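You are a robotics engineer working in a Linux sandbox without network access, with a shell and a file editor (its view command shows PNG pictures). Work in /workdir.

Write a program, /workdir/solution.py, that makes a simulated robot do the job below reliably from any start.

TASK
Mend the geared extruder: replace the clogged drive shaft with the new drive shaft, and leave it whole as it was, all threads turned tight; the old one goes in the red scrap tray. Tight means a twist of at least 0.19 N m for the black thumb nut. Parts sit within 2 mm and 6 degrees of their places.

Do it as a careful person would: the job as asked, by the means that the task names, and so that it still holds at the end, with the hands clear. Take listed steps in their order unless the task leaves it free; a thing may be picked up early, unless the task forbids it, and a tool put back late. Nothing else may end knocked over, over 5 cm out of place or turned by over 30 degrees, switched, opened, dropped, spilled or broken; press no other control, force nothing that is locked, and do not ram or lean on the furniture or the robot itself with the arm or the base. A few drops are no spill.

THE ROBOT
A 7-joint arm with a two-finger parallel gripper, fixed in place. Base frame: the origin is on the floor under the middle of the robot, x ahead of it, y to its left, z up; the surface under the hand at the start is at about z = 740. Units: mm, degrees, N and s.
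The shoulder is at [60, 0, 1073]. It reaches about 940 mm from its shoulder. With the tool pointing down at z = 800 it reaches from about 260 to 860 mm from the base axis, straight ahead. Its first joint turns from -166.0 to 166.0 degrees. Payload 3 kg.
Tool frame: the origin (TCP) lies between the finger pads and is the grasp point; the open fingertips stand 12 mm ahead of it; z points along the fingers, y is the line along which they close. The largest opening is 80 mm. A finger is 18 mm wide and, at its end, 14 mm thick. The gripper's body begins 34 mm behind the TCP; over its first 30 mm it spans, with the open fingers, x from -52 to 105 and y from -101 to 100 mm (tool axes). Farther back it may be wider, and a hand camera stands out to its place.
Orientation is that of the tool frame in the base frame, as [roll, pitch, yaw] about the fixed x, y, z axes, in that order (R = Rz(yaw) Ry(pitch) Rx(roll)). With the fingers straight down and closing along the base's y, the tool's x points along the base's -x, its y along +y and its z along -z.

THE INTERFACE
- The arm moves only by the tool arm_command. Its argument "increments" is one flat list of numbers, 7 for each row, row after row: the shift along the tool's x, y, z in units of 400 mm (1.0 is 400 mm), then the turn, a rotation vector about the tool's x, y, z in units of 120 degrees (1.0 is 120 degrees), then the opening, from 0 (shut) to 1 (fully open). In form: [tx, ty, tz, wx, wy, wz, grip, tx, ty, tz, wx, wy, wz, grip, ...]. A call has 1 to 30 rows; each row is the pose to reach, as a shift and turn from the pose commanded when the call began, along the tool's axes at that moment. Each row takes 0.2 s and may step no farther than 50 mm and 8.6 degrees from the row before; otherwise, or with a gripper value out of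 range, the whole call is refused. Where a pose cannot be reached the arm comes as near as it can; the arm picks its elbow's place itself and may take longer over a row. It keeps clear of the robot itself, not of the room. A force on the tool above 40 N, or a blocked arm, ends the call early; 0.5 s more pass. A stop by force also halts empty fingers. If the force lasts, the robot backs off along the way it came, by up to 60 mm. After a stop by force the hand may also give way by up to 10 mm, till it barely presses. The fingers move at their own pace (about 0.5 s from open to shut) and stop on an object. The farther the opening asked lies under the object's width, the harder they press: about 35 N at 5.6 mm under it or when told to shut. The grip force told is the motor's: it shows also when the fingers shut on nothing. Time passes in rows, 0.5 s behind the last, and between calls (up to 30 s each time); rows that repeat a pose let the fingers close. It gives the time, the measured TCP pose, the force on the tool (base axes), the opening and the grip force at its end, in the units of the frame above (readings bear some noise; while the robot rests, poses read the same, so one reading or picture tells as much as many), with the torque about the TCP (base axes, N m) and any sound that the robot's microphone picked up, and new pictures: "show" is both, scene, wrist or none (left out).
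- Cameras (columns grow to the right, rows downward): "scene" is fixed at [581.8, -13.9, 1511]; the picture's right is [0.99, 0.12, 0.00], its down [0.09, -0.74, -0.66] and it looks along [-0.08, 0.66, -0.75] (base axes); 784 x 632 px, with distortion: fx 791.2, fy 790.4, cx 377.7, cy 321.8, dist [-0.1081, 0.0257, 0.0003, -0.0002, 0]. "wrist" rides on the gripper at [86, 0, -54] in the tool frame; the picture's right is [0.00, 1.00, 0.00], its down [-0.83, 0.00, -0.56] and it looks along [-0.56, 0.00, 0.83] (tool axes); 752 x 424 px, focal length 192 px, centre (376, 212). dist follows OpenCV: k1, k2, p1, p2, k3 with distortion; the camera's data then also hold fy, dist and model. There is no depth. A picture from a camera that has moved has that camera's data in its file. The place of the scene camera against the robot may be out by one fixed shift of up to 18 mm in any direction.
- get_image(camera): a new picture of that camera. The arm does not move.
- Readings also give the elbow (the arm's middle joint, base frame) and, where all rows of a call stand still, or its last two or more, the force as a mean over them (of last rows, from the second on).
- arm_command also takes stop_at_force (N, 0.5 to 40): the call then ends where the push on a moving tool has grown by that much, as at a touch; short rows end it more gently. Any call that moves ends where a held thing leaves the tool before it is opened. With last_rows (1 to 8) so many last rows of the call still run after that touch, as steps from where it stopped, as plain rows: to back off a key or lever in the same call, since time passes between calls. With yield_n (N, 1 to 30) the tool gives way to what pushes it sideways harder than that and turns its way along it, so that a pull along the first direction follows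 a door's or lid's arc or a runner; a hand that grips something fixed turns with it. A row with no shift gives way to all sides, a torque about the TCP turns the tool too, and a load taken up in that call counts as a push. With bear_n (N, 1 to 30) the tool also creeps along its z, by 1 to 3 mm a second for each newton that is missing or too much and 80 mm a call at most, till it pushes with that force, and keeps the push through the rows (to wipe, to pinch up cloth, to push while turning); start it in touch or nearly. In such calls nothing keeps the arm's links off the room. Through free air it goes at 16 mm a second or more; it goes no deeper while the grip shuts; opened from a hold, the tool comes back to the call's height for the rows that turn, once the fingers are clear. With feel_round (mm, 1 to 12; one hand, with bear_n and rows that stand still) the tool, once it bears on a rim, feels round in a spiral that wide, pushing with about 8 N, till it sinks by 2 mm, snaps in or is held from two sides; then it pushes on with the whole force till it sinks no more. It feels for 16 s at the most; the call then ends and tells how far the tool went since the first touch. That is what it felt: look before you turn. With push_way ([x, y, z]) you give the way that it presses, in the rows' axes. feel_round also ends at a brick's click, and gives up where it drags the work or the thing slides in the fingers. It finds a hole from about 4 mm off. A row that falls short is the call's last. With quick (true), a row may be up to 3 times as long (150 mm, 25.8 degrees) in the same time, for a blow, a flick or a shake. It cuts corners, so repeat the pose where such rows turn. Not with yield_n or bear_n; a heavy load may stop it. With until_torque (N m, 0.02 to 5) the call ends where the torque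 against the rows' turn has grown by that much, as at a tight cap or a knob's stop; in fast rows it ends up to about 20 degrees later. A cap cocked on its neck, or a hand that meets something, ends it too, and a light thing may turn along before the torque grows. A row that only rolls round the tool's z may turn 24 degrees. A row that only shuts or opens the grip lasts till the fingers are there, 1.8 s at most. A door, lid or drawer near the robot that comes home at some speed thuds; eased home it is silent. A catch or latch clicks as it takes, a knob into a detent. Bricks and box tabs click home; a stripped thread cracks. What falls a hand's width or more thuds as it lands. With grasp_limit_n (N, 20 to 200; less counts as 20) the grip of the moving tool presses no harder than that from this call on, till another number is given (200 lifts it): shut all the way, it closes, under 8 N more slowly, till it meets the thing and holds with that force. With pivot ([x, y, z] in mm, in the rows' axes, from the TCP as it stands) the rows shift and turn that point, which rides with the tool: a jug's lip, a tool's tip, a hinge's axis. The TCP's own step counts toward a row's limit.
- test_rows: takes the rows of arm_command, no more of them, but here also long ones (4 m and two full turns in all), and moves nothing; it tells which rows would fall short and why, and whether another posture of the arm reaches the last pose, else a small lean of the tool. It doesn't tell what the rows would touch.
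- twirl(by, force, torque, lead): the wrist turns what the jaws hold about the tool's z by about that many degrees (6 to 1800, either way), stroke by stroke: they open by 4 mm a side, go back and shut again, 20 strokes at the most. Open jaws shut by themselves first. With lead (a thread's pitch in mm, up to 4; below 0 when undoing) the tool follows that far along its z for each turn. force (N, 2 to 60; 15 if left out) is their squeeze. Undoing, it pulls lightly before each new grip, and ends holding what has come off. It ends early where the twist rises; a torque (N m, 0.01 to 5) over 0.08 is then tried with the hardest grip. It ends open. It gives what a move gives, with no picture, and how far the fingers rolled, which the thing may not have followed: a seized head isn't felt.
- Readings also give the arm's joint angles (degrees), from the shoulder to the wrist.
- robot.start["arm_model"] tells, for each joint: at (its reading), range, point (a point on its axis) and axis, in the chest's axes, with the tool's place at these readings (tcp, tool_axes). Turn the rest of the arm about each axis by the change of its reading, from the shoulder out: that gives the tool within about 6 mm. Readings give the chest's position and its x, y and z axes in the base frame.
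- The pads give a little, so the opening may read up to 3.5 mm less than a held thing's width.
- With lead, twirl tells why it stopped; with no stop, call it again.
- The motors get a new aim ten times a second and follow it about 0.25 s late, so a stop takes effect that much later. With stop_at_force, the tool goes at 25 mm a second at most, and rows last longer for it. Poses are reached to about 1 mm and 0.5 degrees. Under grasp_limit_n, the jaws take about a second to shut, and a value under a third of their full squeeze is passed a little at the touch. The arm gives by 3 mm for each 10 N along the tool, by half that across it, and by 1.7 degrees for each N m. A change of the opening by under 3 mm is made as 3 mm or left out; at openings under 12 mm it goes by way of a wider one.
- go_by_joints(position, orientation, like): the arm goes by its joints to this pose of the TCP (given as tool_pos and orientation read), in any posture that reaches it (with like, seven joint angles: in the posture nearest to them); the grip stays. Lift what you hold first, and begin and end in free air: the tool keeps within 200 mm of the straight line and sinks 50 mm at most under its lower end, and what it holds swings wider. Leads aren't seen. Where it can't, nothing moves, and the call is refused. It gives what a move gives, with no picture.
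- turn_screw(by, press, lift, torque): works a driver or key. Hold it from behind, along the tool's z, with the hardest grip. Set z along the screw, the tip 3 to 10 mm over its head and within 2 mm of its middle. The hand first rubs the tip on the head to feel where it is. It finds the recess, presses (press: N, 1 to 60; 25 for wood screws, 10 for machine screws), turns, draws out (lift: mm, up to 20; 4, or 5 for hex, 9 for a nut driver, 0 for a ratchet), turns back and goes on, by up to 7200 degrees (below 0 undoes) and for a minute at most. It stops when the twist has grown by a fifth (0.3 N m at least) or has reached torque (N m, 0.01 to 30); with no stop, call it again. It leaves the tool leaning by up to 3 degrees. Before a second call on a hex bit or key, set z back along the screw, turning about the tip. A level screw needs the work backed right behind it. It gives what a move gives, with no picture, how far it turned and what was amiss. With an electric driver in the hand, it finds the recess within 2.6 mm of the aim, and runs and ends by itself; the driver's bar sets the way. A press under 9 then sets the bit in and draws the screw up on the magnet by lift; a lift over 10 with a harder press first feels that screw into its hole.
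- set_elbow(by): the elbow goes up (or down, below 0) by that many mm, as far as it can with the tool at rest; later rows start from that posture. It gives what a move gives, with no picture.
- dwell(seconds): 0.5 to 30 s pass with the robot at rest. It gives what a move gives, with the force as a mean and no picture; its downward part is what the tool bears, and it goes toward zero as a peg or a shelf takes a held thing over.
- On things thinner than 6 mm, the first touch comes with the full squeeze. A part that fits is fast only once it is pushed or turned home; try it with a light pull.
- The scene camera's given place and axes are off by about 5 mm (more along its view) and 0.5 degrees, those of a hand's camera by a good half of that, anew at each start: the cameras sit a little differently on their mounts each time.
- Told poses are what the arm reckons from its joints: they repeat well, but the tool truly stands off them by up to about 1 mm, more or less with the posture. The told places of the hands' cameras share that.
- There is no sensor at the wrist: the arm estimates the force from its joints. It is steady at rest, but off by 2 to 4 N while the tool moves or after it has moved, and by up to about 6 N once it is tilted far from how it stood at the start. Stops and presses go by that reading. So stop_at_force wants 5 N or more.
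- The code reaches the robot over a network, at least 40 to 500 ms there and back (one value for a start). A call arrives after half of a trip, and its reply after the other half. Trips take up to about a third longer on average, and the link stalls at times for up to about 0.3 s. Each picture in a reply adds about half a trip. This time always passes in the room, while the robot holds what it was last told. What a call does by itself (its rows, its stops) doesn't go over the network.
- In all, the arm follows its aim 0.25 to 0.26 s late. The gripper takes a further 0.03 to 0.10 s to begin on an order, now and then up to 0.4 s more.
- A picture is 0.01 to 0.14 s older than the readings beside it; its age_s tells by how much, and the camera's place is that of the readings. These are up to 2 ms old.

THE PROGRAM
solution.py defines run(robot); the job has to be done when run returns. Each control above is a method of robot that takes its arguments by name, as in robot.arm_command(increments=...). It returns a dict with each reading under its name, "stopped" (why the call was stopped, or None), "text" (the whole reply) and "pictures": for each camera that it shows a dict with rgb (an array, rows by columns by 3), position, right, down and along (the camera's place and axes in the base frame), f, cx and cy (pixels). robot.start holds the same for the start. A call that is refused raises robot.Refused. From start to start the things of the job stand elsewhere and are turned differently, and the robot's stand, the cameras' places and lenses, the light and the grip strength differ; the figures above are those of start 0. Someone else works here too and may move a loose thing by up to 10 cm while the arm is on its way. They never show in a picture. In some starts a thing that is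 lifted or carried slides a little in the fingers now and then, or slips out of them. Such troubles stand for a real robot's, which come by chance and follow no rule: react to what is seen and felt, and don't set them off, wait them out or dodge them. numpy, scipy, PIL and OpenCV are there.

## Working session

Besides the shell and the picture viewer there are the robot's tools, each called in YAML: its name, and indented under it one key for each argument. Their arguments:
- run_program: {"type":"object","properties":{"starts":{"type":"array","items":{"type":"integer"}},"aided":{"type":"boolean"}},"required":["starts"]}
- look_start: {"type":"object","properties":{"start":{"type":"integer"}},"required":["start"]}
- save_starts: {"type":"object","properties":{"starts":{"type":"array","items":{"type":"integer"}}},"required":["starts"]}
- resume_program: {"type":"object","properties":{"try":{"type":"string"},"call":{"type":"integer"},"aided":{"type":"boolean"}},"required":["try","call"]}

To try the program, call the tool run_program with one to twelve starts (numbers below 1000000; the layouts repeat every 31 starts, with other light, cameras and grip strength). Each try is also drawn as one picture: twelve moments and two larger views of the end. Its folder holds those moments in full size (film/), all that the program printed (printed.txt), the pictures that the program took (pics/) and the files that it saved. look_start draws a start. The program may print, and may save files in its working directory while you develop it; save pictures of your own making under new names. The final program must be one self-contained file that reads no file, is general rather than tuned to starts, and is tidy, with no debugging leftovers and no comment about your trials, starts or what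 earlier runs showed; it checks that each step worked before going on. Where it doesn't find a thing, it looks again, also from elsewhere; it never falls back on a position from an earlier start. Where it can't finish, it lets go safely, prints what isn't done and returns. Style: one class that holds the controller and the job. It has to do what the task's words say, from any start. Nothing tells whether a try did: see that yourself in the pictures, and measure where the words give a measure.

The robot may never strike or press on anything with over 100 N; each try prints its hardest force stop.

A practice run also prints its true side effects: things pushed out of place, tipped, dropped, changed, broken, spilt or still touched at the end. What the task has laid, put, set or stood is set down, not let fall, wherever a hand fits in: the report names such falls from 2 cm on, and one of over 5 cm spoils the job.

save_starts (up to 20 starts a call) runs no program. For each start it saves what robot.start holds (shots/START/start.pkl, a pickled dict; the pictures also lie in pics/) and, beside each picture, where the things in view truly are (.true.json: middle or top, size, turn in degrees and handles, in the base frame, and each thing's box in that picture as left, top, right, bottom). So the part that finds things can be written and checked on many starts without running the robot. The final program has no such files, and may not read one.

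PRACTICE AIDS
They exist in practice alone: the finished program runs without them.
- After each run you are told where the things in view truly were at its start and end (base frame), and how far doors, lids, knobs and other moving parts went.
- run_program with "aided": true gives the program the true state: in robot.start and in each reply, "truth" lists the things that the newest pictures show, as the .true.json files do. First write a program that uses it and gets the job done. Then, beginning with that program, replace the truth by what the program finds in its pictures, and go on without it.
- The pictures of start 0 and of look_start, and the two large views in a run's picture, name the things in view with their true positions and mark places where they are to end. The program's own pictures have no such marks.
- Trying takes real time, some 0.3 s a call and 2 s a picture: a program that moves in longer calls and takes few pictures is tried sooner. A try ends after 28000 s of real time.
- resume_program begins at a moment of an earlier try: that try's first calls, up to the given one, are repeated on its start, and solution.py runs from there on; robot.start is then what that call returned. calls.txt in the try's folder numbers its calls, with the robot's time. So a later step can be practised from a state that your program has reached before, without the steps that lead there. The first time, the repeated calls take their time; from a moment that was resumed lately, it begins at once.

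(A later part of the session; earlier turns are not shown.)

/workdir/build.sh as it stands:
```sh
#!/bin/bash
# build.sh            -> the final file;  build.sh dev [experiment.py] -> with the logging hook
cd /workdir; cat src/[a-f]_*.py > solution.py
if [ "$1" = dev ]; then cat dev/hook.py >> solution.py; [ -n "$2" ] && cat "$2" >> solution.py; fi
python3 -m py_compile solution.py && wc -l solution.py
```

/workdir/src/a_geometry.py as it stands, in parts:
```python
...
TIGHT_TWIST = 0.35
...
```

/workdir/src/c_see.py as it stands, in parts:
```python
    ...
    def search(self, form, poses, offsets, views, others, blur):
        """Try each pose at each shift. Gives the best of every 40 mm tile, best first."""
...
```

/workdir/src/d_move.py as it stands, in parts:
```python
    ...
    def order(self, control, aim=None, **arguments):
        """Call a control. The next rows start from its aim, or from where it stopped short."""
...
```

```bash
cd /workdir; cat src/f_job.py
```

```text
    # ------------------------------------------------------------ handling a part

    def approach(self, thing, goal):
        """Hover over a tool pose that is planned from a thing's place, and see that it is there.

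        Gives the pose, corrected by what is seen.
        """
        before = thing.pose
        self.travel(shift(z=HOVER) @ goal)
        if not self.confirm(thing, self.look()):
            raise InterruptedError(f"the {thing.name} isn't where it was last seen")
        moved = (thing.pose - before)[:3, 3]
        goal = shift(*moved) @ goal if thing.period < 180 else thing.pose @ inv(before) @ goal
        self.move(shift(z=HOVER) @ goal)
        return goal

    def reach_for(self, part):
        """Bring the open fingers round a part. Gives how they will hold it."""
        options, level = [], part.pose
        if lean(level) > 3 and part is not self.cover:
            level = level @ turn(z=bearing(level[2, :2]))
        for cost, hold, width in part.holds:
            tool = level @ hold
            cost += sum(30 * (tool[:3, 1] @ line) ** 8 for line in self.failed_grips)
            options.append((cost, tool, width + SPARE_OPENING))
        try:
            goal, self.jaws = self.choose(options, part)
        except InterruptedError:
            if not self.on_seat(part):
                self.make_room(part)
            raise
        self.width = self.jaws - SPARE_OPENING
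        goal = self.approach(part, goal)
        if self.lower(goal) > 3:
            self.give_up_grip(f"the fingers met something over the {part.name}")
        x, _, z = (inv(goal) @ self.tool)[:3, 3]
        return inv(part.pose) @ goal @ shift(x, 0, z)

    def make_room(self, part):
        """For a part that can't be gripped: have its neighbour set aside, or else put
        the fingertips on it and draw it away from the extruder.
        """
        self.crowding = self.neighbours(part, 30)[:1]
        skin = apply(inv(self.frame) @ part.pose, part.form.skin)
        middle = skin.mean(0)[:2]
        away = middle - np.clip(middle, (-84, -44), (84, 69))
        if self.crowding or not away.any():
            return
        goal, self.jaws = self.choose([(0, self.upright(*middle, skin[:, 2].max() + 12, yaw), 0)
                                       for yaw in range(0, 360, 15)], part)
        self.lower(shift(z=-10) @ self.approach(part, goal))
        if self.stopped:
            self.follow(shift(z=-3) @ self.aim, 3)
            self.lower(shift(*self.frame[:3, :2] @ away * 45 / norm(away)) @ self.aim, force=20)
        self.rise(HOVER)

    def give_up_grip(self, why):
        """Back away from a part. The next grip will come from another side."""
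        self.failed_grips.append(self.tool[:3, 1])
        self.release()
        raise InterruptedError(why)

    def pick(self, part):
        """Grip a part, unless it is held already. A nut on its stud is unscrewed first."""
        if self.held:
            return
        grip = self.reach_for(part)
        off = (inv(self.frame) @ part.pose - part.seat)[:3, 3]
        if norm(off) < 1.5:
            part.seat[:3, 3] += off
        if part.form is NUT and self.on_seat(part):
            self.unscrew(part)
        self.set_jaws(0)
        if abs(self.opening - self.width + 1) > 2.5:
            self.give_up_grip(f"the fingers didn't close on the {part.name}")
        self.held, self.grip, self.failed_grips = part, grip, []
        part.pose, part.home = self.tool @ inv(grip), False

    def unscrew(self, nut):
        for _ in range(6):
            self.order("twirl", by=-1800, force=30, lead=-1)
            if "come off" in self.stopped or "hold nothing" in self.stopped:
                return
        raise RuntimeError(f"the {nut.name} doesn't come off")

    def put_down(self, goal):
        """From over a tool pose, lower the held part until it stands, and let go of it."""
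        part, pose = self.held, goal @ inv(self.grip)
        self.check_grip()
        self.move(shift(z=HOVER) @ pose @ self.grip)
        self.rise(15 - HOVER)
        if self.lower(shift(z=-6) @ pose @ self.grip) > 22:
            self.rise(HOVER)
            raise InterruptedError(f"the {part.name} met something on its way down")
        self.release()
        part.pose, part.lost = pose, lean(pose) > 3

    def stances(self, part):
        """How the held part can be set down: a cost and its pose over the table.

        Where the hand can't lean enough to stand it upright, a shaft is laid flat and anything
        else is tipped as far as it goes. A few mm of fall keep the hand off the table.
        """
        tilt = bearing([-self.grip[2, 2], self.grip[2, 0]])
        tilts = np.clip(tilt, -26, (66, 55)) if part.period else [tilt - np.copysign(90, tilt)]
        square, back = turn(z=bearing(self.grip[:2, 1]) - 90) @ DOWN, turn(*-rotvec(self.grip))
        tipped = [(300 + 100 * i, square @ turn(y=tilt) @ back, 8) for i, tilt in enumerate(tilts)]
        mine = hand(round(self.width + SPARE_OPENING), 2)
        for cost, pose, fall in [(0, shift(), 3), *tipped]:
            under = lowest(part.form, pose)
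            lift = np.clip(under - lowest(mine, pose @ self.grip) + 0.1, 0, fall)
            yield cost, shift(z=lift - under) @ pose

    def park(self, part):
        """Set a part on a clear spot in front of the extruder.

        One that isn't upright then lies across the arm, so that it can be gripped either way round.
        """
        room, self.crowding = 50 if part in self.crowding else 28, []
        self.pick(part)
        heading = bearing((inv(self.frame) @ part.pose)[:2, 0])
        places, options = grid(range(-180, 181, 20), range(-240, -89, 15)), []
        for (cost, pose), place, yaw in product(self.stances(part), places, range(0, 360, 30)):
            tool = self.frame @ shift(*place) @ turn(z=heading + yaw) @ pose @ self.grip
            along = 2 * abs(wrap(self.roll(tool) - 90, 180)) if cost else 0
            cost += along + norm(place[:2] - part.berth) / 3
            options.append((cost, tool, self.width + SPARE_OPENING))
        goal, _ = self.choose(options, room=room)
        self.travel(shift(z=HOVER) @ goal)
        self.put_down(goal)
        if part.lost:
            raise InterruptedError(f"the {part.name} couldn't be stood upright yet")

    def ways_into_tray(self):
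        """Tool poses that bring the held shaft onto the tray's floor, the flatter the better."""
        square = turn(z=90 - bearing(self.grip[:2, 1]))
        slants, ways, options = (90, 75, 60, 45, 35, 0), (70, 90, 110, 250, 270, 290), []
        for slant, way, spin in product(slants, ways, (0, 180)):
            pose = turn(z=way) @ shift(x=-32 * bool(slant)) @ turn(y=slant) @ turn(z=spin) @ square
            tool = self.tray.pose @ shift(z=4 - lowest(OLD_SHAFT, pose)) @ pose @ self.grip
            if lean(tool @ DOWN) < 47:
                cost = 90 - slant + abs(wrap(way - 90, 180)) / 4
                options.append((cost, tool, self.width + SPARE_OPENING))
        return options

    def is_scrapped(self):
        """Whether the old shaft was last seen with its hob and its middle in the tray."""
        if self.tray.lost or self.old.lost or self.old is self.held:
            return False
        ends = apply(inv(self.tray.pose) @ self.old.pose, [(0, 0, 10), (0, 0, 38)])
        return (np.abs(ends[:, :2]) < (38, 57)).all() and ends[0, 2] < 22

    def scrap(self, shaft):
        """Lay the shaft in the tray, and see where it has come to rest."""
        self.pick(shaft)
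        self.put_down(self.approach(self.tray, self.choose(self.ways_into_tray())[0]))
        self.seek(shaft)

    def present(self, part, height):
        """Bring a part over its seat, the way round it was. Gives its pose at this height."""
        self.pick(part)
        seat = self.frame @ shift(z=height) @ part.seat
        goal, _ = self.choose([
            (abs(wrap(yaw)) * (part.period > 90), seat @ turn(z=yaw) @ self.grip,
             self.width + SPARE_OPENING) for yaw in range(0, 360, part.period or 15)])
        self.travel(shift(z=self.clear_height([goal], self.surroundings())) @ goal)
        return goal @ inv(self.grip)

    def slide_on(self, pose, depth, sure):
        """From this depth above a pose, lower the held part. True if it came as near as is sure."""
        self.move(shift(z=depth) @ pose @ self.grip)
        return self.lower(shift(z=-4) @ pose @ self.grip) - 4 < sure

    def insert(self, part, height, depth, sure):
        """Put a part on or into its seat. Where it catches, lift it a little and try it nearby."""
        pose = self.present(part, height)
        nudges = [(0, 0, 0), (0, 0, 0.7), (0, 0, -0.7)]
        nudges += [(x, y, 0) for x, y in (*circle(1.2, corners=6), *circle(2.6, corners=10))]
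        for x, y, yaw in nudges:
            self.check_grip()
            nudged = shift(x, y) @ pose @ turn(z=yaw)
            self.move(shift(z=part.pose[2, 3] - pose[2, 3]) @ nudged @ self.grip)
            if self.slide_on(nudged, depth + 5, sure):
                return
            self.rise(4)
            depth = part.pose[2, 3] - pose[2, 3] - 5
        raise InterruptedError(f"the {part.name} doesn't go to its seat")

    def check_seat(self, part, view, height=0):
        """See that a part sits at this height over its seat."""
        seat = self.frame @ shift(z=height) @ part.seat
        part.pose = seat @ turn(z=bearing((inv(seat) @ part.pose)[:2, 0]))
        return self.confirm(part, view) and norm((part.pose - seat)[:2, 3]) < 2.5

    def leave_seated(self, part, height=0):
        """Let go of the held part and see that it sits where it should. Gives the picture."""
        self.release()
        view = self.look()
        if not self.check_seat(part, view, height):
            raise InterruptedError(f"the {part.name} doesn't sit right")
        part.home = not height
        return view

    def fit_shaft(self, shaft):
        self.insert(shaft, 0, 10, 4.5)
        self.leave_seated(shaft)

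    def fit_cover(self, cover):
        """Put the cover over the shaft and the studs, and see that the shaft stands out of it."""
        self.insert(cover, 0, 39, 4)
        view = self.leave_seated(cover)
        rod = spots(GREEN, grid([0], [0], (82, 83, 84, 85)))
        self.new.home = not self.tinted(rod, self.frame, np.zeros((1, 3)), [view]).any()

    def fit_nut(self, nut):
        self.insert(nut, 6, 5, 2.5)
        self.leave_seated(nut, 6)

    def fit_gear(self, gear):
        """Find the turn at which the gear takes the shaft's hexagon, rock it so that the shaft
        stands in the middle of its play, and mesh it with the pinion.
        """
        pose = self.present(gear, 0)
        yaws = (0, 8.6, 17.1, 25.7, -25.7, -17.1, -8.6)
        for (x, y), yaw in product(((0, 0), (0, 0), *circle(1.3, corners=5)), yaws):
            if not yaw:
                self.check_grip()
            if self.slide_on(shift(x, y, 19) @ pose @ turn(z=yaw), 14, 3):
                break
            self.rise(pose[2, 3] + 34 - gear.pose[2, 3])
        else:
            raise RuntimeError("the big gear doesn't go onto the shaft")
        pose = shift(x, y) @ pose
        for yaw in (HEX_PLAY, -HEX_PLAY):
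            self.move(shift(z=15) @ pose @ turn(z=yaw) @ self.grip)
        if not any(self.slide_on(pose @ turn(z=yaw), 14, 4) for yaw in (0, 2.3, -2.3, 4.6, -4.6)):
            raise RuntimeError("the big gear doesn't mesh")
        self.leave_seated(gear)
        self.turn_back(gear, pose)

    def turn_back(self, gear, pose):
        """A gear runs freely and can spin as it is let go of. Turn it back to this pose."""
        for _ in range(3):
            if abs(bearing((inv(pose) @ gear.pose)[:2, 0])) < 4:
                return
            self.pick(gear)
            self.move(pose @ self.grip)
            self.leave_seated(gear)

    def wrench(self, nut):
        """One slow stroke with the hardest grip. Gives how far the nut is seen to have followed."""
        self.reach_for(nut)
        before = nut.pose
        poses = [self.aim @ turn(z=1.5 * row) for row in range(30)]
        self.jaws = 0
        self.order("arm_command", poses[-1], increments=self.rows(poses),
                   until_torque=2 * TIGHT_TWIST)
        self.release()
        if not self.check_seat(nut, self.look()):
            raise InterruptedError(f"the {nut.name} hasn't come down onto the cover")
        return abs(wrap(bearing((inv(before) @ nut.pose)[:2, 0]), nut.period))

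    def tighten(self, nut):
        """Run a nut down its stud, then wrench it until the hardest grip turns it no more."""
        self.reach_for(nut)
        halfway = shift(z=(self.frame @ nut.seat - nut.pose)[2, 3] + 3.5) @ self.aim
        for _ in range(6):
            self.order("twirl", by=1800, force=30, lead=1, torque=TIGHT_TWIST)
            if "torque asked for" in self.stopped:
                break
            # The hand drifts while it twirls, and its fingertips mustn't come onto the cover.
            self.move(halfway)
        self.rise(HOVER)
        if not self.check_seat(nut, self.look()):
            raise InterruptedError(f"the {nut.name} hasn't come down onto the cover")
        nut.home = any(self.wrench(nut) < 7 and stroke > 0 for stroke in range(5))

    # ------------------------------------------------------------ the job

    def steps(self):
        """What is still to be done, with how and to which thing, by where things were last seen."""
        missing = list(dropwhile(lambda part: part.home, self.stack))
        astray = self.crowding + [part for part in missing
                                  if part is self.held or self.is_askew(part)]
        steps = [("set aside", self.park, part) for part in astray]
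        steps += [("take off", self.park, part) for part in missing[:0:-1]
                  if self.on_seat(part) and part not in astray]
        if not self.is_scrapped():
            steps.append(("scrap", self.scrap, self.old))
        fits = [self.fit_shaft, self.fit_cover, self.fit_nut, self.fit_nut, self.fit_gear]
        for part in missing:
            started = part in self.nuts and part is missing[0] and self.on_seat(part)
            if not started:
                steps.append(("fit", fits[self.stack.index(part)], part))
            if part in self.nuts:
                steps.append(("tighten", self.tighten, part))
        steps.sort(key=lambda step: step[2] is not self.held)
        return [("find", self.seek, thing) for thing in self.things if thing.lost] + steps

    def attempt(self, step, thing):
        """Do a step. After a mishap its thing has to be looked for, unless it is still held."""
        try:
            step(thing)
        except InterruptedError as mishap:
            print(f"Mishap: {mishap}.")
            thing.lost = thing is not self.held
            thing.mishaps += 1
            if thing.mishaps > 7:
                raise RuntimeError(f"too many mishaps with the {thing.name}") from mishap

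    def withdraw(self):
        """Set down what is still held and take the hand away."""
        if self.held:
            with suppress(InterruptedError, RuntimeError):
                self.park(self.held)
        with suppress(InterruptedError):
            if self.held:
                self.lower(shift(z=-150) @ self.tool)
                self.release()
        with suppress(InterruptedError):
            self.rise_clear()

    def run(self):
        undone = "all of the job"
        try:
            self.take_stock()
            for _ in range(70):
                steps = self.steps()
                if not steps:
                    print("The extruder is mended.")
                    break
                undone = "; ".join(f"{what} the {part.name}" for what, _, part in steps)
                self.attempt(*steps[0][1:])
            else:
                raise RuntimeError("the steps get no further")
        except (InterruptedError, RuntimeError, self.robot.Refused) as trouble:
            print(f"Giving up: {trouble}. Not done: {undone}.")
        self.withdraw()


def run(robot):
    ExtruderMender(robot).run()
```

```bash
cd /workdir; python3 - <<'E'
import re,glob,numpy as np
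rows=[]
for d in sorted(glob.glob('runs/05[1-4]_start*')):
    L=open(d+'/log.txt').read().splitlines()
    prev=None;k=0
    for l in L:
        m=re.search(r'(\S+) (arm_c|twirl)\S* \[\s*(\S+)\s+(\S+)\s+(\S+?)\s*\]',l)
        if 'STEP' in l: k=0
        if not m: continue
        p=np.array([float(m.group(i)) for i in (3,4,5)])
        if m.group(2)=='twirl' and 'tighten' in m.group(1):
            r=re.search(r"rolled: (\S+?)'",l)
            rows.append((d[5:],k,prev[2],p[2],float(r.group(1)) if r else np.nan,'40 N' in l,'torque asked' in l, np.hypot(*(p-prev)[:2])))
            k+=1
        prev=p
for k in range(4):
    R=[r for r in rows if r[1]==k]
    if not R: continue
    a=np.array([r[2:] for r in R],float)
    sink=a[:,0]-a[:,1]; extra=sink-a[:,2]/360
    print(k,len(R),'start',np.round(np.percentile(a[:,0],[0,50,100]),1),'end',np.round(np.percentile(a[:,1],[0,10,50,100]),1),'rolled',np.percentile(a[:,2],[0,50,100]),'extra',np.round(np.percentile(extra,[0,10,50,90,100]),1),'40N',a[:,3].sum(),'torque',a[:,4].sum(),'side',np.round(np.percentile(a[:,5],[50,100]),1))
for r in rows:
    if r[3]<69.6 or r[5]: print(r)
E
```

```text
0 48 start [75.3 76.  76.7] end [71.1 71.9 73.2 75.6] rolled [ 990. 1010. 1040.] extra [-2.3 -1.2 -0.1  1.6  2.3] 40N 0.0 torque 0.0 side [1.1 2.5]
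1 48 start [71.2 73.4 75.6] end [68.1 69.  70.8 75.1] rolled [ 825.  900. 1030.] extra [-2.  -1.6 -0.2  1.1  2.5] 40N 2.0 torque 0.0 side [0.7 3.3]
2 48 start [68.1 73.2 75.1] end [68.2 69.3 72.6 75.1] rolled [123. 234. 900.] extra [-4.4 -0.8 -0.2  0.5  1.3] 40N 1.0 torque 44.0 side [0.7 3.5]
3 4 start [68.2 74.1 75.1] end [66.9 68.9 73.6 76.1] rolled [101. 141. 237.] extra [-1.5 -1.1 -0.   0.7  1. ] 40N 0.0 torque 4.0 side [0.9 6. ]
('051_start71', 2, np.float64(70.4), np.float64(69.3), 261.0, False, True, np.float64(0.28284271247462106))
('051_start72', 1, np.float64(72.6), np.float64(69.2), 900.0, False, False, np.float64(1.4560219778561032))
('051_start72', 2, np.float64(69.2), np.float64(68.5), 286.0, False, True, np.float64(1.6124515496597103))
('051_start72', 1, np.float64(71.8), np.float64(68.9), 900.0, False, False, np.float64(0.7071067811865434))
('051_start72', 2, np.float64(68.9), np.float64(68.7), 276.0, False, True, np.float64(0.22360679774997516))
('052_start72', 1, np.float64(72.1), np.float64(68.2), 900.0, False, False, np.float64(0.6708203932499381))
('052_start72', 2, np.float64(68.2), np.float64(68.2), 180.0, True, False, np.float64(0.5099019513592787))
('052_start72', 3, np.float64(68.2), np.float64(66.9), 101.0, False, True, np.float64(6.020797289396148))
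('052_start72', 1, np.float64(71.2), np.float64(68.1), 825.0, True, False, np.float64(3.2649655434629072))
('052_start72', 2, np.float64(68.1), np.float64(68.4), 326.0, False, True, np.float64(3.471310991541959))
('052_start76', 2, np.float64(69.8), np.float64(69.3), 260.0, False, True, np.float64(0.8062257748298551))
('052_start78', 2, np.float64(70.4), np.float64(69.3), 342.0, False, True, np.float64(0.4123105625617664))
('052_start80', 2, np.float64(70.1), np.float64(69.3), 224.0, False, True, np.float64(0.7))
('054_start90', 1, np.float64(73.5), np.float64(69.3), 1010.0, False, False, np.float64(0.5830951894845301))
('054_start90', 1, np.float64(73.2), np.float64(69.0), 1000.0, False, False, np.float64(0.6082762530298164))
('054_start92', 1, np.float64(73.3), np.float64(68.2), 950.0, False, False, np.float64(1.044030650891055))
('054_start92', 1, np.float64(73.1), np.float64(68.7), 850.0, True, False, np.float64(0.49999999999999833))
```

```bash
cd /workdir; python3 - <<'E'
p='src/f_job.py';s=open(p).read()
a='''        for _ in range(6):
            self.order("twirl", by=1800, force=30, lead=1, torque=TIGHT_TWIST)'''
b='''        for _ in range(8):
            self.order("twirl", by=720, force=30, lead=1, torque=TIGHT_TWIST)'''
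assert s.count(a)==1
open(p,'w').write(s.replace(a,b))
E
./build.sh dev
```

```text
1411 solution.py
```

run_program:
  starts: [92,72]
  aided: true

```text
start 92: the program ran to its end; ended at 1191 s after 253 calls; force stops 0; side effects: none; picture: runs/055_start92/film.png
truly, at the start (base frame, mm): idler bearing middle [472.0, 472.0, 775.0], turned -45.0 degrees; new drive shaft middle [576.0, 546.0, 775.0], turned 3.0 degrees; green bearing cover middle [488.0, 488.0, 791.0], turned -45.0 degrees; small white gear middle [517.0, 517.0, 807.0], turned 45.0 degrees; big white gear middle [488.0, 488.0, 808.0], turned -45.0 degrees; black thumb nut middle [444.0, 532.0, 803.0], turned -45.0 degrees; black thumb nut middle [532.0, 444.0, 803.0], turned -45.0 degrees; clogged drive shaft middle [488.0, 488.0, 790.0], turned -45.0 degrees; red scrap tray top [404.0, 426.0, 744.0], turned 61.0 degrees; brown pizza box right front ear middle [663.0, 50.0, 741.0], turned to -0.0 degrees (shut 90.0, open 0.0)
truly, at the end (base frame, mm): idler bearing middle [472.0, 472.0, 775.0], turned -45.0 degrees; new drive shaft middle [488.0, 488.0, 790.0], turned 15.0 degrees; green bearing cover middle [488.0, 488.0, 791.0], turned -45.0 degrees; small white gear middle [517.0, 517.0, 807.0], turned 45.0 degrees; big white gear middle [488.0, 488.0, 808.0], turned -45.0 degrees; black thumb nut middle [444.0, 532.0, 803.0], turned 96.0 degrees; black thumb nut middle [532.0, 444.0, 803.0], turned 123.0 degrees; clogged drive shaft middle [406.0, 426.0, 753.0], turned 61.0 degrees; red scrap tray top [405.0, 426.0, 744.0], turned 61.0 degrees; red scrap tray middle [405.0, 426.0, 754.0], turned 61.0 degrees; orange shaft holder middle [378.0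, 619.0, 747.0], turned -45.0 degrees; leaflet middle [697.0, 686.0, 873.0], turned -46.0 degrees; narrow terminal block middle [257.0, 718.0, 754.0], turned -45.0 degrees; wide terminal block middle [233.0, 742.0, 754.0], turned -45.0 degrees; white thumb nut middle [311.0, 799.0, 747.0], turned -45.0 degrees; white plug holder middle [219.0, 757.0, 745.0], turned -45.0 degrees
truly, parts that move: brown pizza box right front ear turns from 90 (shut) to 0 (open) degrees: -0 at the start, -0 to -0 on the way, -0 at the end; brown pizza box inner wall turns from 90 (shut) to 0 (open) degrees: 0 at the start, 0 to 0 on the way, 0 at the end; brown pizza box wall top turns from 90 (shut) to 0 (open) degrees: -0 at the start, -0 to -0 on the way, -0 at the end; brown pizza box left front ear turns from 90 (shut) to 0 (open) degrees: -0 at the start, -0 to -0 on the way, -0 at the end; brown pizza box front wall turns from 90 (shut) to 0 (open) degrees: -0 at the start, -0 to -0 on the way, -0 at the end
The extruder is mended.
t 1191.1 calls 253 cpu 90

start 72: the program ran to its end; ended at 1263 s after 297 calls; force stops 1, the hardest at 40 N; side effects: none; picture: runs/055_start72/film.png
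truly, at the start (base frame, mm): idler bearing middle [508.0, 578.0, 775.0], turned -45.0 degrees; new drive shaft middle [361.0, 603.0, 775.0], turned -103.0 degrees; green bearing cover middle [523.0, 594.0, 791.0], turned -45.0 degrees; small white gear middle [552.0, 623.0, 807.0], turned 45.0 degrees; big white gear middle [523.0, 594.0, 808.0], turned -45.0 degrees; black thumb nut middle [479.0, 638.0, 803.0], turned -45.0 degrees; black thumb nut middle [567.0, 550.0, 803.0], turned -45.0 degrees; clogged drive shaft middle [523.0, 594.0, 790.0], turned -45.0 degrees; red scrap tray top [679.0, 460.0, 744.0], turned -45.0 degrees
truly, at the end (base frame, mm): idler bearing middle [508.0, 578.0, 775.0], turned -45.0 degrees; new drive shaft middle [523.0, 594.0, 790.0], turned -97.0 degrees; green bearing cover middle [523.0, 595.0, 791.0], turned -45.0 degrees; small white gear middle [552.0, 623.0, 807.0], turned 36.0 degrees; big white gear middle [523.0, 594.0, 808.0], turned -45.0 degrees; black thumb nut middle [479.0, 638.0, 803.0], turned 97.0 degrees; black thumb nut middle [567.0, 550.0, 803.0], turned 92.0 degrees; clogged drive shaft middle [673.0, 453.0, 753.0], turned -45.0 degrees; red scrap tray top [679.0, 460.0, 744.0], turned -45.0 degrees; orange shaft holder middle [414.0, 725.0, 747.0], turned -45.0 degrees; leaflet middle [717.0, 760.0, 873.0], turned -39.0 degrees; red scrap tray middle [679.0, 460.0, 754.0], turned -45.0 degrees; narrow terminal block middle [293.0, 824.0, 754.0], turned -45.0 degrees; wide terminal block middle [269.0, 849.0, 754.0], turned -45.0 degrees; white thumb nut middle [346.0, 905.0, 747.0], turned -45.0 degrees; white plug holder middle [255.0, 863.0, 745.0], turned -45.0 degrees
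truly, parts that move: brown pizza box inner wall turns from 90 (shut) to 0 (open) degrees: 0 at the start, 0 to 0 on the way, 0 at the end; brown pizza box wall top turns from 90 (shut) to 0 (open) degrees: -0 at the start, -0 to -0 on the way, -0 at the end; brown pizza box left front ear turns from 90 (shut) to 0 (open) degrees: -0 at the start, -0 to -0 on the way, -0 at the end; brown pizza box front wall turns from 90 (shut) to 0 (open) degrees: -0 at the start, -0 to -0 on the way, -0 at the end; brown pizza box right front ear turns from 90 (shut) to 0 (open) degrees: -0 at the start, -0 to -0 on the way, -0 at the end
Mishap: the left thumb nut isn't where it was last seen.
The extruder is mended.
t 1262.8 calls 297 cpu 80
```

```bash
cd /workdir; grep -B8 -A8 "passed its limit" runs/055_start72/log.txt | cut -c1-220; echo; grep -h -B1 "tighten twirl" runs/055_start*/log.txt | cut -c1-220
```

```text
276 t1228    lower>follow arm_c [  0.1   0.  106.9] q7 -12.2 F [1.3, -3.8, -0.3] op 21.0 TOUCH 
277 t1229    move>follow arm_c [  0.2  -0.8 115.2] q7 -12.2 F [1.0, -2.1, -1.5] op 21.0  
278 t1232    move>follow arm_c [  0.3  -0.6 114.4] q7 35.1 F [0.2, -2.9, 0.8] op 21.0  
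279 t1234    lower>follow arm_c [ 0.4 -0.4 96.3] q7 35.6 F [-0.6, -0.9, -0.3] op 21.0  
280 t1236    move>follow arm_c [ 0.4 -0.4 96.2] q7 3.0 F [0.3, -2.9, -1.0] op 21.0  
281 t1238    move>follow arm_c [ 0.2 -0.4 96.5] q7 21.0 F [0.2, -1.8, -1.4] op 21.0  
282 t1240    move>follow arm_c [ 0.1 -0.5 95.8] q7 11.8 F [-0.2, -0.7, -1.6] op 21.0  
283 t1242    lower>follow arm_c [ 0.3  0.3 80.7] q7 11.8 F [-1.5, -0.7, -0.3] op 21.0 TOUCH 
284 t1243    release>set_jaws arm_c [ 0.1  0.4 81.1] q7 11.9 F [-2.9, -2.1, 0.5] op 26.1 stopped in row 1: the force on the tool passed its limit at  
285 t1245    move>follow arm_c [  0.2  -0.1 117.2] q7 11.7 F [-2.4, -0.5, 0.4] op 36.0  
286 t1245 CONFIRM big gear [0.61, 0.61, 0.61, 0.61] [-0.   0.1 56. ] yaw 6.2 lean 0.0 err [-2.2 -0.9 -0. ] true yaw 6 tilt 0
287 t1247    move>follow arm_c [ -0.1  -0.2 117.2] q7 6.5 F [-3.0, -0.8, -0.2] op 36.0  
288 t1248    move>follow arm_c [  0.   -0.2 117.1] q7 6.5 F [-2.9, -0.7, -0.1] op 36.0  
289 t1248 CONFIRM big gear [0.59, 0.59, 0.59, 0.59] [ 0.2 -0.1 56. ] yaw 6.2 lean 0.0 err [-2.  -1.1 -0. ] true yaw 6 tilt 0
290 t1251    move>follow arm_c [  0.   -0.2 117.1] q7 6.5 F [-2.9, -0.5, -0.4] op 36.0  
291 t1254    lower>follow arm_c [ 0.6 -0.  81.1] q7 6.6 F [-1.3, -0.6, 1.5] op 36.0  
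292 t1256    pick>set_jaws arm_c [ 0.6 -0.  81.2] q7 6.6 F [-1.3, -0.5, 1.6] op 21.0  

174 t717    lower>follow arm_c [-62.3  -0.6  76. ] q7 17.9 F [0.3, -0.8, 0.1] op 41.4  
175 t767    attempt>tighten twirl [-61.1  -0.3  73.5] q7 17.2 F [-1.2, -0.6, 1.4] op 41.4  ['fingers rolled: 720.0']
176 t768    move>follow arm_c [-61.2  -0.3  73.5] q7 16.7 F [0.2, -0.6, 1.6] op 41.4  
177 t819    attempt>tighten twirl [-61.5  -0.6  70.6] q7 16.6 F [-1.5, -0.6, 0.8] op 41.4  ['fingers rolled: 720.0']
178 t820    move>follow arm_c [-61.5   0.2  73.3] q7 16.5 F [-1.2, -0.5, 1.0] op 41.4  
179 t871    attempt>tighten twirl [-61.2   0.1  69.8] q7 16.6 F [-1.4, -0.1, -1.0] op 41.4  ['fingers rolled: 720.0']
180 t872    move>follow arm_c [-62.1  -0.4  74.2] q7 16.8 F [-2.3, -0.3, -1.4] op 41.4  
181 t887    attempt>tighten twirl [-61.   -0.8  74.1] q7 -0.4 F [-0.5, -0.6, 0.7] op 40.8 the twist at the wrist rose to the torque asked for ['fingers rolled: 37.0']
--
221 t956    lower>follow arm_c [61.9  0.  76.1] q7 5.4 F [-1.6, -1.0, -1.2] op 40.8  
222 t1006    attempt>tighten twirl [62.7  0.5 73.3] q7 5.8 F [-2.5, -0.4, -0.7] op 41.7  ['fingers rolled: 720.0']
223 t1008    move>follow arm_c [62.2 -0.5 73.3] q7 5.6 F [-1.6, -0.1, -0.2] op 41.7  
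224 t1058    attempt>tighten twirl [62.8 -0.9 70.6] q7 6.3 F [0.3, -0.2, -1.8] op 41.7  ['fingers rolled: 720.0']
225 t1059    move>follow arm_c [61.9 -0.2 73.3] q7 5.6 F [-0.3, -0.9, -1.2] op 41.7  
226 t1110    attempt>tighten twirl [62.9 -0.1 70.1] q7 6.8 F [-2.1, -0.4, -0.3] op 41.7  ['fingers rolled: 720.0']
227 t1111    move>follow arm_c [62.1 -0.2 73.2] q7 5.6 F [-2.1, -0.4, -1.2] op 41.7  
228 t1125    attempt>tighten twirl [62.6  0.  73.1] q7 -9.3 F [-2.1, 1.1, -0.9] op 40.8 the twist at the wrist rose to the torque asked for ['fingers rolled: 31.0']
--
162 t654    lower>follow arm_c [-62.   -0.6  76. ] q7 16.4 F [-1.7, 0.4, 0.0] op 40.6  
163 t705    attempt>tighten twirl [-61.3  -0.7  72.1] q7 15.0 F [-1.4, 1.3, -0.3] op 41.6  ['fingers rolled: 720.0']
164 t706    move>follow arm_c [-61.3  -1.1  74.1] q7 14.7 F [-1.2, 0.9, -0.9] op 41.6  
165 t757    attempt>tighten twirl [-61.3  -0.3  69.3] q7 15.4 F [-0.3, 1.1, 0.1] op 41.3  ['fingers rolled: 720.0']
166 t758    move>follow arm_c [-61.6  -0.4  73.5] q7 13.9 F [-0.4, 0.4, -0.7] op 41.3  
167 t809    attempt>tighten twirl [-61.3  -0.6  69.3] q7 14.5 F [0.3, 0.7, -0.6] op 41.6  ['fingers rolled: 720.0']
168 t810    move>follow arm_c [-62.2  -0.9  73.7] q7 14.6 F [0.5, 0.3, -0.3] op 41.6  
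169 t838    attempt>tighten twirl [-60.8  -0.5  73.4] q7 -60.6 F [-1.1, 0.9, 0.2] op 40.6 the twist at the wrist rose to the torque asked for ['fingers rolled: 155.0']
--
208 t902    lower>follow arm_c [61.7 -0.4 76.3] q7 3.7 F [-0.3, -0.1, 0.1] op 41.3  
209 t952    attempt>tighten twirl [62.3 -0.2 73.1] q7 4.9 F [-1.0, 0.0, -0.8] op 41.6  ['fingers rolled: 720.0']
210 t954    move>follow arm_c [61.9 -0.5 73.1] q7 4.9 F [-0.8, 0.2, -0.3] op 41.6  
211 t1004    attempt>tighten twirl [62.8 -0.3 70. ] q7 5.3 F [0.5, 1.4, -1.3] op 41.6  ['fingers rolled: 720.0']
212 t1005    move>follow arm_c [61.8 -0.8 72.7] q7 5.4 F [-0.9, 1.8, -1.4] op 41.6  
213 t1056    attempt>tighten twirl [63.1 -0.4 69.9] q7 6.1 F [-0.3, 1.0, -0.1] op 41.6  ['fingers rolled: 720.0']
214 t1057    move>follow arm_c [62.5 -0.3 73.2] q7 5.4 F [-1.2, 0.5, -1.2] op 41.6  
215 t1120    attempt>tighten twirl [62.5 -0.3 72.7] q7 -111.2 F [-0.3, 0.3, -1.0] op 40.6 the twist at the wrist rose to the torque asked for ['fingers rolled: 218.0']
```

```bash
cd /workdir; ./build.sh; awk 'length>100' solution.py | wc -l; grep -n -i -E "truth|pickle|open\(|debug|trial|TODO|hook\b|\.pkl|aided" solution.py; python3 -m pyflakes solution.py 2>&1 | head; grep -n "^class \|^def run\|^import\|^from" solution.py; tail -5 solution.py; md5sum solution.py; cp -r src /tmp/src_056
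```

```text
1349 solution.py
0
745:    def unhook(self):
762:            self.unhook()
python3.13: No module named pyflakes
7:from contextlib import suppress
8:from functools import cache
9:from itertools import dropwhile, product
10:from operator import itemgetter
11:from types import SimpleNamespace
13:import cv2
14:import numpy as np
15:from numpy.linalg import inv, norm
16:from scipy.optimize import least_squares
17:from scipy.spatial.transform import Rotation
18:from scipy.stats import gmean
365:class ExtruderMender:
1348:def run(robot):
        self.withdraw()


def run(robot):
    ExtruderMender(robot).run()
86d042cc2545ddb5c74a1826c1247730  solution.py
```

run_program:
  starts: [1000,1003,1006,1009,1012,1015]

```text
start 1000: the program ran to its end; ended at 1207 s after 263 calls; force stops 0; side effects: none; picture: runs/056_start1000/film.png
truly, at the start (base frame, mm): idler bearing middle [100.0, 668.0, 775.0], turned 0.0 degrees; new drive shaft middle [177.0, 782.0, 775.0], turned -68.0 degrees; green bearing cover middle [100.0, 690.0, 791.0], turned 0.0 degrees; small white gear middle [100.0, 731.0, 807.0], turned 90.0 degrees; big white gear middle [100.0, 690.0, 808.0], turned 0.0 degrees; black thumb nut middle [38.0, 690.0, 803.0], turned 0.0 degrees; black thumb nut middle [162.0, 690.0, 803.0], turned 0.0 degrees; clogged drive shaft middle [100.0, 690.0, 790.0], turned 0.0 degrees; red scrap tray top [305.0, 705.0, 744.0], turned 0.0 degrees; orange shaft holder middle [-70.0, 705.0, 747.0], turned 0.0 degrees
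truly, at the end (base frame, mm): idler bearing middle [100.0, 668.0, 775.0], turned 0.0 degrees; new drive shaft middle [100.0, 690.0, 790.0], turned -64.0 degrees; green bearing cover middle [100.0, 690.0, 791.0], turned 0.0 degrees; small white gear middle [100.0, 731.0, 807.0], turned 91.0 degrees; big white gear middle [100.0, 690.0, 808.0], turned -1.0 degrees; black thumb nut middle [38.0, 690.0, 803.0], turned 142.0 degrees; black thumb nut middle [162.0, 690.0, 803.0], turned 171.0 degrees; clogged drive shaft middle [305.0, 695.0, 753.0], turned 1.0 degrees; red scrap tray top [305.0, 705.0, 744.0], turned 0.0 degrees; orange shaft holder middle [-70.0, 705.0, 747.0], turned 0.0 degrees; leaflet middle [138.0, 949.0, 873.0], turned 10.0 degrees; red scrap tray middle [305.0, 705.0, 754.0], turned 0.0 degrees; narrow terminal block middle [-226.0, 690.0, 754.0], turned 0.0 degrees; wide terminal block middle [-260.0, 690.0, 754.0], turned 0.0 degrees; white thumb nut middle [-245.0, 785.0, 747.0], turned 0.0 degrees; white plug holder middle [-280.0, 690.0, 745.0], turned 0.0 degrees
truly, parts that move: brown pizza box inner wall turns from 90 (shut) to 0 (open) degrees: 0 at the start, 0 to 0 on the way, 0 at the end; brown pizza box wall top turns from 90 (shut) to 0 (open) degrees: -0 at the start, -0 to -0 on the way, -0 at the end; brown pizza box left front ear turns from 90 (shut) to 0 (open) degrees: -0 at the start, -0 to -0 on the way, -0 at the end; brown pizza box front wall turns from 90 (shut) to 0 (open) degrees: -0 at the start, -0 to -0 on the way, -0 at the end; brown pizza box right front ear turns from 90 (shut) to 0 (open) degrees: -0 at the start, -0 to -0 on the way, -0 at the end
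Mishap: the big gear isn't where it was last seen.
The extruder is mended.

start 1003: the program ran to its end; ended at 1164 s after 281 calls; force stops 0; side effects: none; picture: runs/056_start1003/film.png
truly, at the start (base frame, mm): idler bearing middle [0.0, 668.0, 775.0], turned 0.0 degrees; new drive shaft middle [26.0, 523.0, 775.0], turned 91.0 degrees; green bearing cover middle [0.0, 690.0, 791.0], turned 0.0 degrees; small white gear middle [0.0, 731.0, 807.0], turned 90.0 degrees; big white gear middle [0.0, 690.0, 808.0], turned 0.0 degrees; black thumb nut middle [-62.0, 690.0, 803.0], turned 0.0 degrees; black thumb nut middle [62.0, 690.0, 803.0], turned 0.0 degrees; clogged drive shaft middle [0.0, 690.0, 790.0], turned 0.0 degrees; red scrap tray top [205.0, 705.0, 744.0], turned 0.0 degrees
truly, at the end (base frame, mm): idler bearing middle [0.0, 668.0, 775.0], turned 0.0 degrees; new drive shaft middle [1.0, 690.0, 790.0], turned 62.0 degrees; green bearing cover middle [1.0, 691.0, 791.0], turned 0.0 degrees; small white gear middle [0.0, 731.0, 807.0], turned 90.0 degrees; big white gear middle [0.0, 690.0, 808.0], turned 1.0 degrees; black thumb nut middle [-62.0, 690.0, 803.0], turned 117.0 degrees; black thumb nut middle [62.0, 690.0, 803.0], turned 174.0 degrees; clogged drive shaft middle [207.0, 699.0, 753.0], turned 0.0 degrees; red scrap tray top [205.0, 705.0, 744.0], turned 0.0 degrees; orange shaft holder middle [-170.0, 705.0, 747.0], turned 0.0 degrees; red scrap tray middle [205.0, 705.0, 754.0], turned 0.0 degrees; leaflet middle [-94.0, 975.0, 873.0], turned 5.0 degrees; narrow terminal block middle [-326.0, 690.0, 754.0], turned 0.0 degrees; wide terminal block middle [-360.0, 690.0, 754.0], turned 0.0 degrees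; white thumb nut middle [-345.0, 785.0, 747.0], turned 0.0 degrees; white plug holder middle [-380.0, 690.0, 745.0], turned 0.0 degrees
truly, parts that move: brown pizza box inner wall turns from 90 (shut) to 0 (open) degrees: 0 at the start, 0 to 0 on the way, 0 at the end; brown pizza box wall top turns from 90 (shut) to 0 (open) degrees: -0 at the start, -0 to -0 on the way, -0 at the end; brown pizza box left front ear turns from 90 (shut) to 0 (open) degrees: -0 at the start, -0 to -0 on the way, -0 at the end; brown pizza box front wall turns from 90 (shut) to 0 (open) degrees: -0 at the start, -0 to -0 on the way, -0 at the end; brown pizza box right front ear turns from 90 (shut) to 0 (open) degrees: -0 at the start, -0 to -0 on the way, -0 at the end
The extruder is mended.

start 1006: the program ran to its end; ended at 1106 s after 251 calls; force stops 0; side effects: none; picture: runs/056_start1006/film.png
truly, at the start (base frame, mm): idler bearing middle [100.0, 668.0, 775.0], turned 0.0 degrees; new drive shaft middle [43.0, 582.0, 775.0], turned 32.0 degrees; green bearing cover middle [100.0, 690.0, 791.0], turned 0.0 degrees; small white gear middle [100.0, 731.0, 807.0], turned 90.0 degrees; big white gear middle [100.0, 690.0, 808.0], turned 0.0 degrees; black thumb nut middle [38.0, 690.0, 803.0], turned 0.0 degrees; black thumb nut middle [162.0, 690.0, 803.0], turned 0.0 degrees; clogged drive shaft middle [100.0, 690.0, 790.0], turned 0.0 degrees; red scrap tray top [305.0, 705.0, 744.0], turned 0.0 degrees; brown pizza box right front ear middle [534.0, 504.0, 741.0], turned to -0.0 degrees (shut 90.0, open 0.0); brown pizza box inner wall middle [480.0, 610.0, 741.0], turned to 0.0 degrees (shut 90.0, open 0.0); brown pizza box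 wall top middle [507.0, 610.0, 741.0], turned to -0.0 degrees (shut 90.0, open 0.0); brown pizza box front wall middle [535.0, 610.0, 741.0], turned to -0.0 degrees (shut 90.0, open 0.0); red scrap tray middle [305.0, 705.0, 754.0], turned 0.0 degrees; brown pizza box right side middle [646.0, 504.0, 741.0], turned to 0.0 degrees (shut 90.0, open 0.0)
truly, at the end (base frame, mm): idler bearing middle [100.0, 668.0, 775.0], turned 0.0 degrees; new drive shaft middle [100.0, 690.0, 790.0], turned 0.0 degrees; green bearing cover middle [99.0, 690.0, 791.0], turned 0.0 degrees; small white gear middle [100.0, 731.0, 807.0], turned 90.0 degrees; big white gear middle [100.0, 690.0, 808.0], turned 0.0 degrees; black thumb nut middle [38.0, 690.0, 803.0], turned 170.0 degrees; black thumb nut middle [162.0, 690.0, 803.0], turned 141.0 degrees; clogged drive shaft middle [306.0, 697.0, 753.0], turned 0.0 degrees; red scrap tray top [305.0, 705.0, 744.0], turned 0.0 degrees; orange shaft holder middle [-70.0, 705.0, 747.0], turned 0.0 degrees; red scrap tray middle [305.0, 705.0, 754.0], turned 0.0 degrees; leaflet middle [124.0, 994.0, 873.0], turned -8.0 degrees; narrow terminal block middle [-226.0, 690.0, 754.0], turned 0.0 degrees; wide terminal block middle [-260.0, 690.0, 754.0], turned 0.0 degrees; white thumb nut middle [-245.0, 785.0, 747.0], turned 0.0 degrees; white plug holder middle [-280.0, 690.0, 745.0], turned 0.0 degrees
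truly, parts that move: brown pizza box right front ear turns from 90 (shut) to 0 (open) degrees: -0 at the start, -0 to -0 on the way, -0 at the end; brown pizza box inner wall turns from 90 (shut) to 0 (open) degrees: 0 at the start, 0 to 0 on the way, 0 at the end; brown pizza box wall top turns from 90 (shut) to 0 (open) degrees: -0 at the start, -0 to -0 on the way, -0 at the end; brown pizza box front wall turns from 90 (shut) to 0 (open) degrees: -0 at the start, -0 to -0 on the way, -0 at the end; brown pizza box right side turns from 90 (shut) to 0 (open) degrees: 0 at the start, 0 to 0 on the way, 0 at the end; brown pizza box left front ear turns from 90 (shut) to 0 (open) degrees: -0 at the start, -0 to -0 on the way, -0 at the end
The extruder is mended.

start 1009: the program ran to its end; ended at 1179 s after 281 calls; force stops 1, the hardest at 40 N; side effects: none; picture: runs/056_start1009/film.png
truly, at the start (base frame, mm): idler bearing middle [437.0, 508.0, 775.0], turned -45.0 degrees; new drive shaft middle [475.0, 331.0, 775.0], turned 32.0 degrees; green bearing cover middle [453.0, 523.0, 791.0], turned -45.0 degrees; small white gear middle [481.0, 552.0, 807.0], turned 45.0 degrees; big white gear middle [453.0, 523.0, 808.0], turned -45.0 degrees; black thumb nut middle [409.0, 567.0, 803.0], turned -45.0 degrees; black thumb nut middle [496.0, 479.0, 803.0], turned -45.0 degrees; clogged drive shaft middle [453.0, 523.0, 790.0], turned -45.0 degrees; red scrap tray top [608.0, 389.0, 744.0], turned -45.0 degrees; brown pizza box right front ear middle [628.0, 85.0, 741.0], turned to -0.0 degrees (shut 90.0, open 0.0); brown pizza box right side middle [707.0, 5.0, 741.0], turned to 0.0 degrees (shut 90.0, open 0.0);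 brown pizza box front wall middle [704.0, 159.0, 741.0], turned to -0.0 degrees (shut 90.0, open 0.0); brown pizza box wall top middle [684.0, 179.0, 741.0], turned to -0.0 degrees (shut 90.0, open 0.0); brown pizza box inner wall middle [664.0, 198.0, 741.0], turned to 0.0 degrees (shut 90.0, open 0.0); brown pizza box middle [782.0, 80.0, 741.0], turned -135.0 degrees; brown pizza box right back ear middle [786.0, -73.0, 741.0], turned to 0.0 degrees (shut 90.0, open 0.0)
truly, at the end (base frame, mm): idler bearing middle [437.0, 508.0, 775.0], turned -45.0 degrees; new drive shaft middle [453.0, 524.0, 790.0], turned 15.0 degrees; green bearing cover middle [452.0, 524.0, 791.0], turned -46.0 degrees; small white gear middle [481.0, 552.0, 807.0], turned 37.0 degrees; big white gear middle [453.0, 524.0, 808.0], turned -45.0 degrees; black thumb nut middle [409.0, 567.0, 803.0], turned 153.0 degrees; black thumb nut middle [496.0, 479.0, 803.0], turned 126.0 degrees; clogged drive shaft middle [600.0, 380.0, 753.0], turned -46.0 degrees; red scrap tray top [608.0, 389.0, 744.0], turned -45.0 degrees; orange shaft holder middle [343.0, 654.0, 747.0], turned -45.0 degrees; red scrap tray middle [608.0, 389.0, 754.0], turned -45.0 degrees; leaflet middle [561.0, 770.0, 873.0], turned -43.0 degrees; narrow terminal block middle [222.0, 754.0, 754.0], turned -45.0 degrees; wide terminal block middle [198.0, 778.0, 754.0], turned -45.0 degrees; white thumb nut middle [276.0, 834.0, 747.0], turned -45.0 degrees; white plug holder middle [184.0, 792.0, 745.0], turned -45.0 degrees
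truly, parts that move: brown pizza box right front ear turns from 90 (shut) to 0 (open) degrees: -0 at the start, -0 to -0 on the way, -0 at the end; brown pizza box right side turns from 90 (shut) to 0 (open) degrees: 0 at the start, 0 to 0 on the way, 0 at the end; brown pizza box front wall turns from 90 (shut) to 0 (open) degrees: -0 at the start, -0 to -0 on the way, -0 at the end; brown pizza box wall top turns from 90 (shut) to 0 (open) degrees: -0 at the start, -0 to -0 on the way, -0 at the end; brown pizza box inner wall turns from 90 (shut) to 0 (open) degrees: 0 at the start, 0 to 0 on the way, 0 at the end; brown pizza box right back ear turns from 90 (shut) to 0 (open) degrees: 0 at the start, 0 to 0 on the way, 0 at the end; brown pizza box left front ear turns from 90 (shut) to 0 (open) degrees: -0 at the start, -0 to -0 on the way, -0 at the end
The extruder is mended.

start 1012: the program ran to its end; ended at 1243 s after 267 calls; force stops 0; side effects: none; picture: runs/056_start1012/film.png
truly, at the start (base frame, mm): idler bearing middle [50.0, 668.0, 775.0], turned 0.0 degrees; new drive shaft middle [6.0, 558.0, 775.0], turned 6.0 degrees; green bearing cover middle [50.0, 690.0, 791.0], turned 0.0 degrees; small white gear middle [50.0, 731.0, 807.0], turned 90.0 degrees; big white gear middle [50.0, 690.0, 808.0], turned 0.0 degrees; black thumb nut middle [-12.0, 690.0, 803.0], turned 0.0 degrees; black thumb nut middle [112.0, 690.0, 803.0], turned 0.0 degrees; clogged drive shaft middle [50.0, 690.0, 790.0], turned 0.0 degrees; red scrap tray top [255.0, 705.0, 744.0], turned 0.0 degrees; red scrap tray middle [255.0, 705.0, 754.0], turned 0.0 degrees; brown pizza box inner wall middle [430.0, 610.0, 741.0], turned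 to 0.0 degrees (shut 90.0, open 0.0)
truly, at the end (base frame, mm): idler bearing middle [50.0, 668.0, 775.0], turned 0.0 degrees; new drive shaft middle [50.0, 690.0, 790.0], turned 0.0 degrees; green bearing cover middle [50.0, 690.0, 791.0], turned 0.0 degrees; small white gear middle [50.0, 731.0, 807.0], turned 90.0 degrees; big white gear middle [50.0, 691.0, 808.0], turned 0.0 degrees; black thumb nut middle [-12.0, 690.0, 803.0], turned -131.0 degrees; black thumb nut middle [112.0, 690.0, 803.0], turned 140.0 degrees; clogged drive shaft middle [255.0, 704.0, 753.0], turned 2.0 degrees; red scrap tray top [255.0, 705.0, 744.0], turned 0.0 degrees; orange shaft holder middle [-120.0, 705.0, 747.0], turned 0.0 degrees; leaflet middle [56.0, 949.0, 873.0], turned 0.0 degrees; red scrap tray middle [255.0, 705.0, 754.0], turned 0.0 degrees; narrow terminal block middle [-276.0, 690.0, 754.0], turned 0.0 degrees; wide terminal block middle [-310.0, 690.0, 754.0], turned 0.0 degrees; white thumb nut middle [-295.0, 785.0, 747.0], turned 0.0 degrees; white plug holder middle [-330.0, 690.0, 745.0], turned 0.0 degrees
truly, parts that move: brown pizza box inner wall turns from 90 (shut) to 0 (open) degrees: 0 at the start, 0 to 0 on the way, 0 at the end; brown pizza box wall top turns from 90 (shut) to 0 (open) degrees: -0 at the start, -0 to -0 on the way, -0 at the end; brown pizza box left front ear turns from 90 (shut) to 0 (open) degrees: -0 at the start, -0 to -0 on the way, -0 at the end; brown pizza box front wall turns from 90 (shut) to 0 (open) degrees: -0 at the start, -0 to -0 on the way, -0 at the end; brown pizza box right front ear turns from 90 (shut) to 0 (open) degrees: -0 at the start, -0 to -0 on the way, -0 at the end
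Mishap: the right thumb nut slipped out of the fingers.
Mishap: the clogged drive shaft slipped out of the fingers.
The extruder is mended.

start 1015: the program ran to its end; ended at 1134 s after 250 calls; force stops 0; side effects: none; picture: runs/056_start1015/film.png
truly, at the start (base frame, mm): idler bearing middle [543.0, 543.0, 775.0], turned -45.0 degrees; new drive shaft middle [661.0, 583.0, 775.0], turned 133.0 degrees; green bearing cover middle [559.0, 559.0, 791.0], turned -45.0 degrees; small white gear middle [587.0, 587.0, 807.0], turned 45.0 degrees; big white gear middle [559.0, 559.0, 808.0], turned -45.0 degrees; black thumb nut middle [515.0, 602.0, 803.0], turned -45.0 degrees; black thumb nut middle [602.0, 515.0, 803.0], turned -45.0 degrees; clogged drive shaft middle [559.0, 559.0, 790.0], turned -45.0 degrees; red scrap tray top [714.0, 424.0, 744.0], turned -45.0 degrees; brown pizza box right front ear middle [734.0, 120.0, 741.0], turned to -0.0 degrees (shut 90.0, open 0.0); brown pizza box right side middle [813.0, 41.0, 741.0], turned to 0.0 degrees (shut 90.0, open 0.0); brown pizza box inner wall middle [771.0, 234.0, 741.0], turned to 0.0 degrees (shut 90.0, open 0.0); brown pizza box wall top middle [790.0, 214.0, 741.0], turned to -0.0 degrees (shut 90.0, open 0.0); brown pizza box front wall middle [810.0, 194.0, 741.0], turned to -0.0 degrees (shut 90.0, open 0.0)
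truly, at the end (base frame, mm): idler bearing middle [543.0, 543.0, 775.0], turned -45.0 degrees; new drive shaft middle [559.0, 559.0, 790.0], turned 134.0 degrees; green bearing cover middle [559.0, 559.0, 791.0], turned -45.0 degrees; small white gear middle [587.0, 587.0, 807.0], turned 45.0 degrees; big white gear middle [559.0, 559.0, 808.0], turned -45.0 degrees; black thumb nut middle [515.0, 602.0, 803.0], turned 97.0 degrees; black thumb nut middle [602.0, 515.0, 803.0], turned 96.0 degrees; clogged drive shaft middle [707.0, 419.0, 753.0], turned -45.0 degrees; red scrap tray top [715.0, 425.0, 744.0], turned -45.0 degrees; orange shaft holder middle [449.0, 689.0, 747.0], turned -45.0 degrees; leaflet middle [658.0, 784.0, 873.0], turned -44.0 degrees; red scrap tray middle [715.0, 425.0, 754.0], turned -45.0 degrees; narrow terminal block middle [328.0, 789.0, 754.0], turned -45.0 degrees; wide terminal block middle [304.0, 813.0, 754.0], turned -45.0 degrees; white thumb nut middle [382.0, 870.0, 747.0], turned -45.0 degrees; white plug holder middle [290.0, 827.0, 745.0], turned -45.0 degrees
truly, parts that move: brown pizza box right front ear turns from 90 (shut) to 0 (open) degrees: -0 at the start, -0 to -0 on the way, -0 at the end; brown pizza box right side turns from 90 (shut) to 0 (open) degrees: 0 at the start, 0 to 0 on the way, 0 at the end; brown pizza box inner wall turns from 90 (shut) to 0 (open) degrees: 0 at the start, 0 to 0 on the way, 0 at the end; brown pizza box wall top turns from 90 (shut) to 0 (open) degrees: -0 at the start, -0 to -0 on the way, -0 at the end; brown pizza box front wall turns from 90 (shut) to 0 (open) degrees: -0 at the start, -0 to -0 on the way, -0 at the end; brown pizza box left front ear turns from 90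 (shut) to 0 (open) degrees: -0 at the start, -0 to -0 on the way, -0 at the end
The extruder is mended.
```

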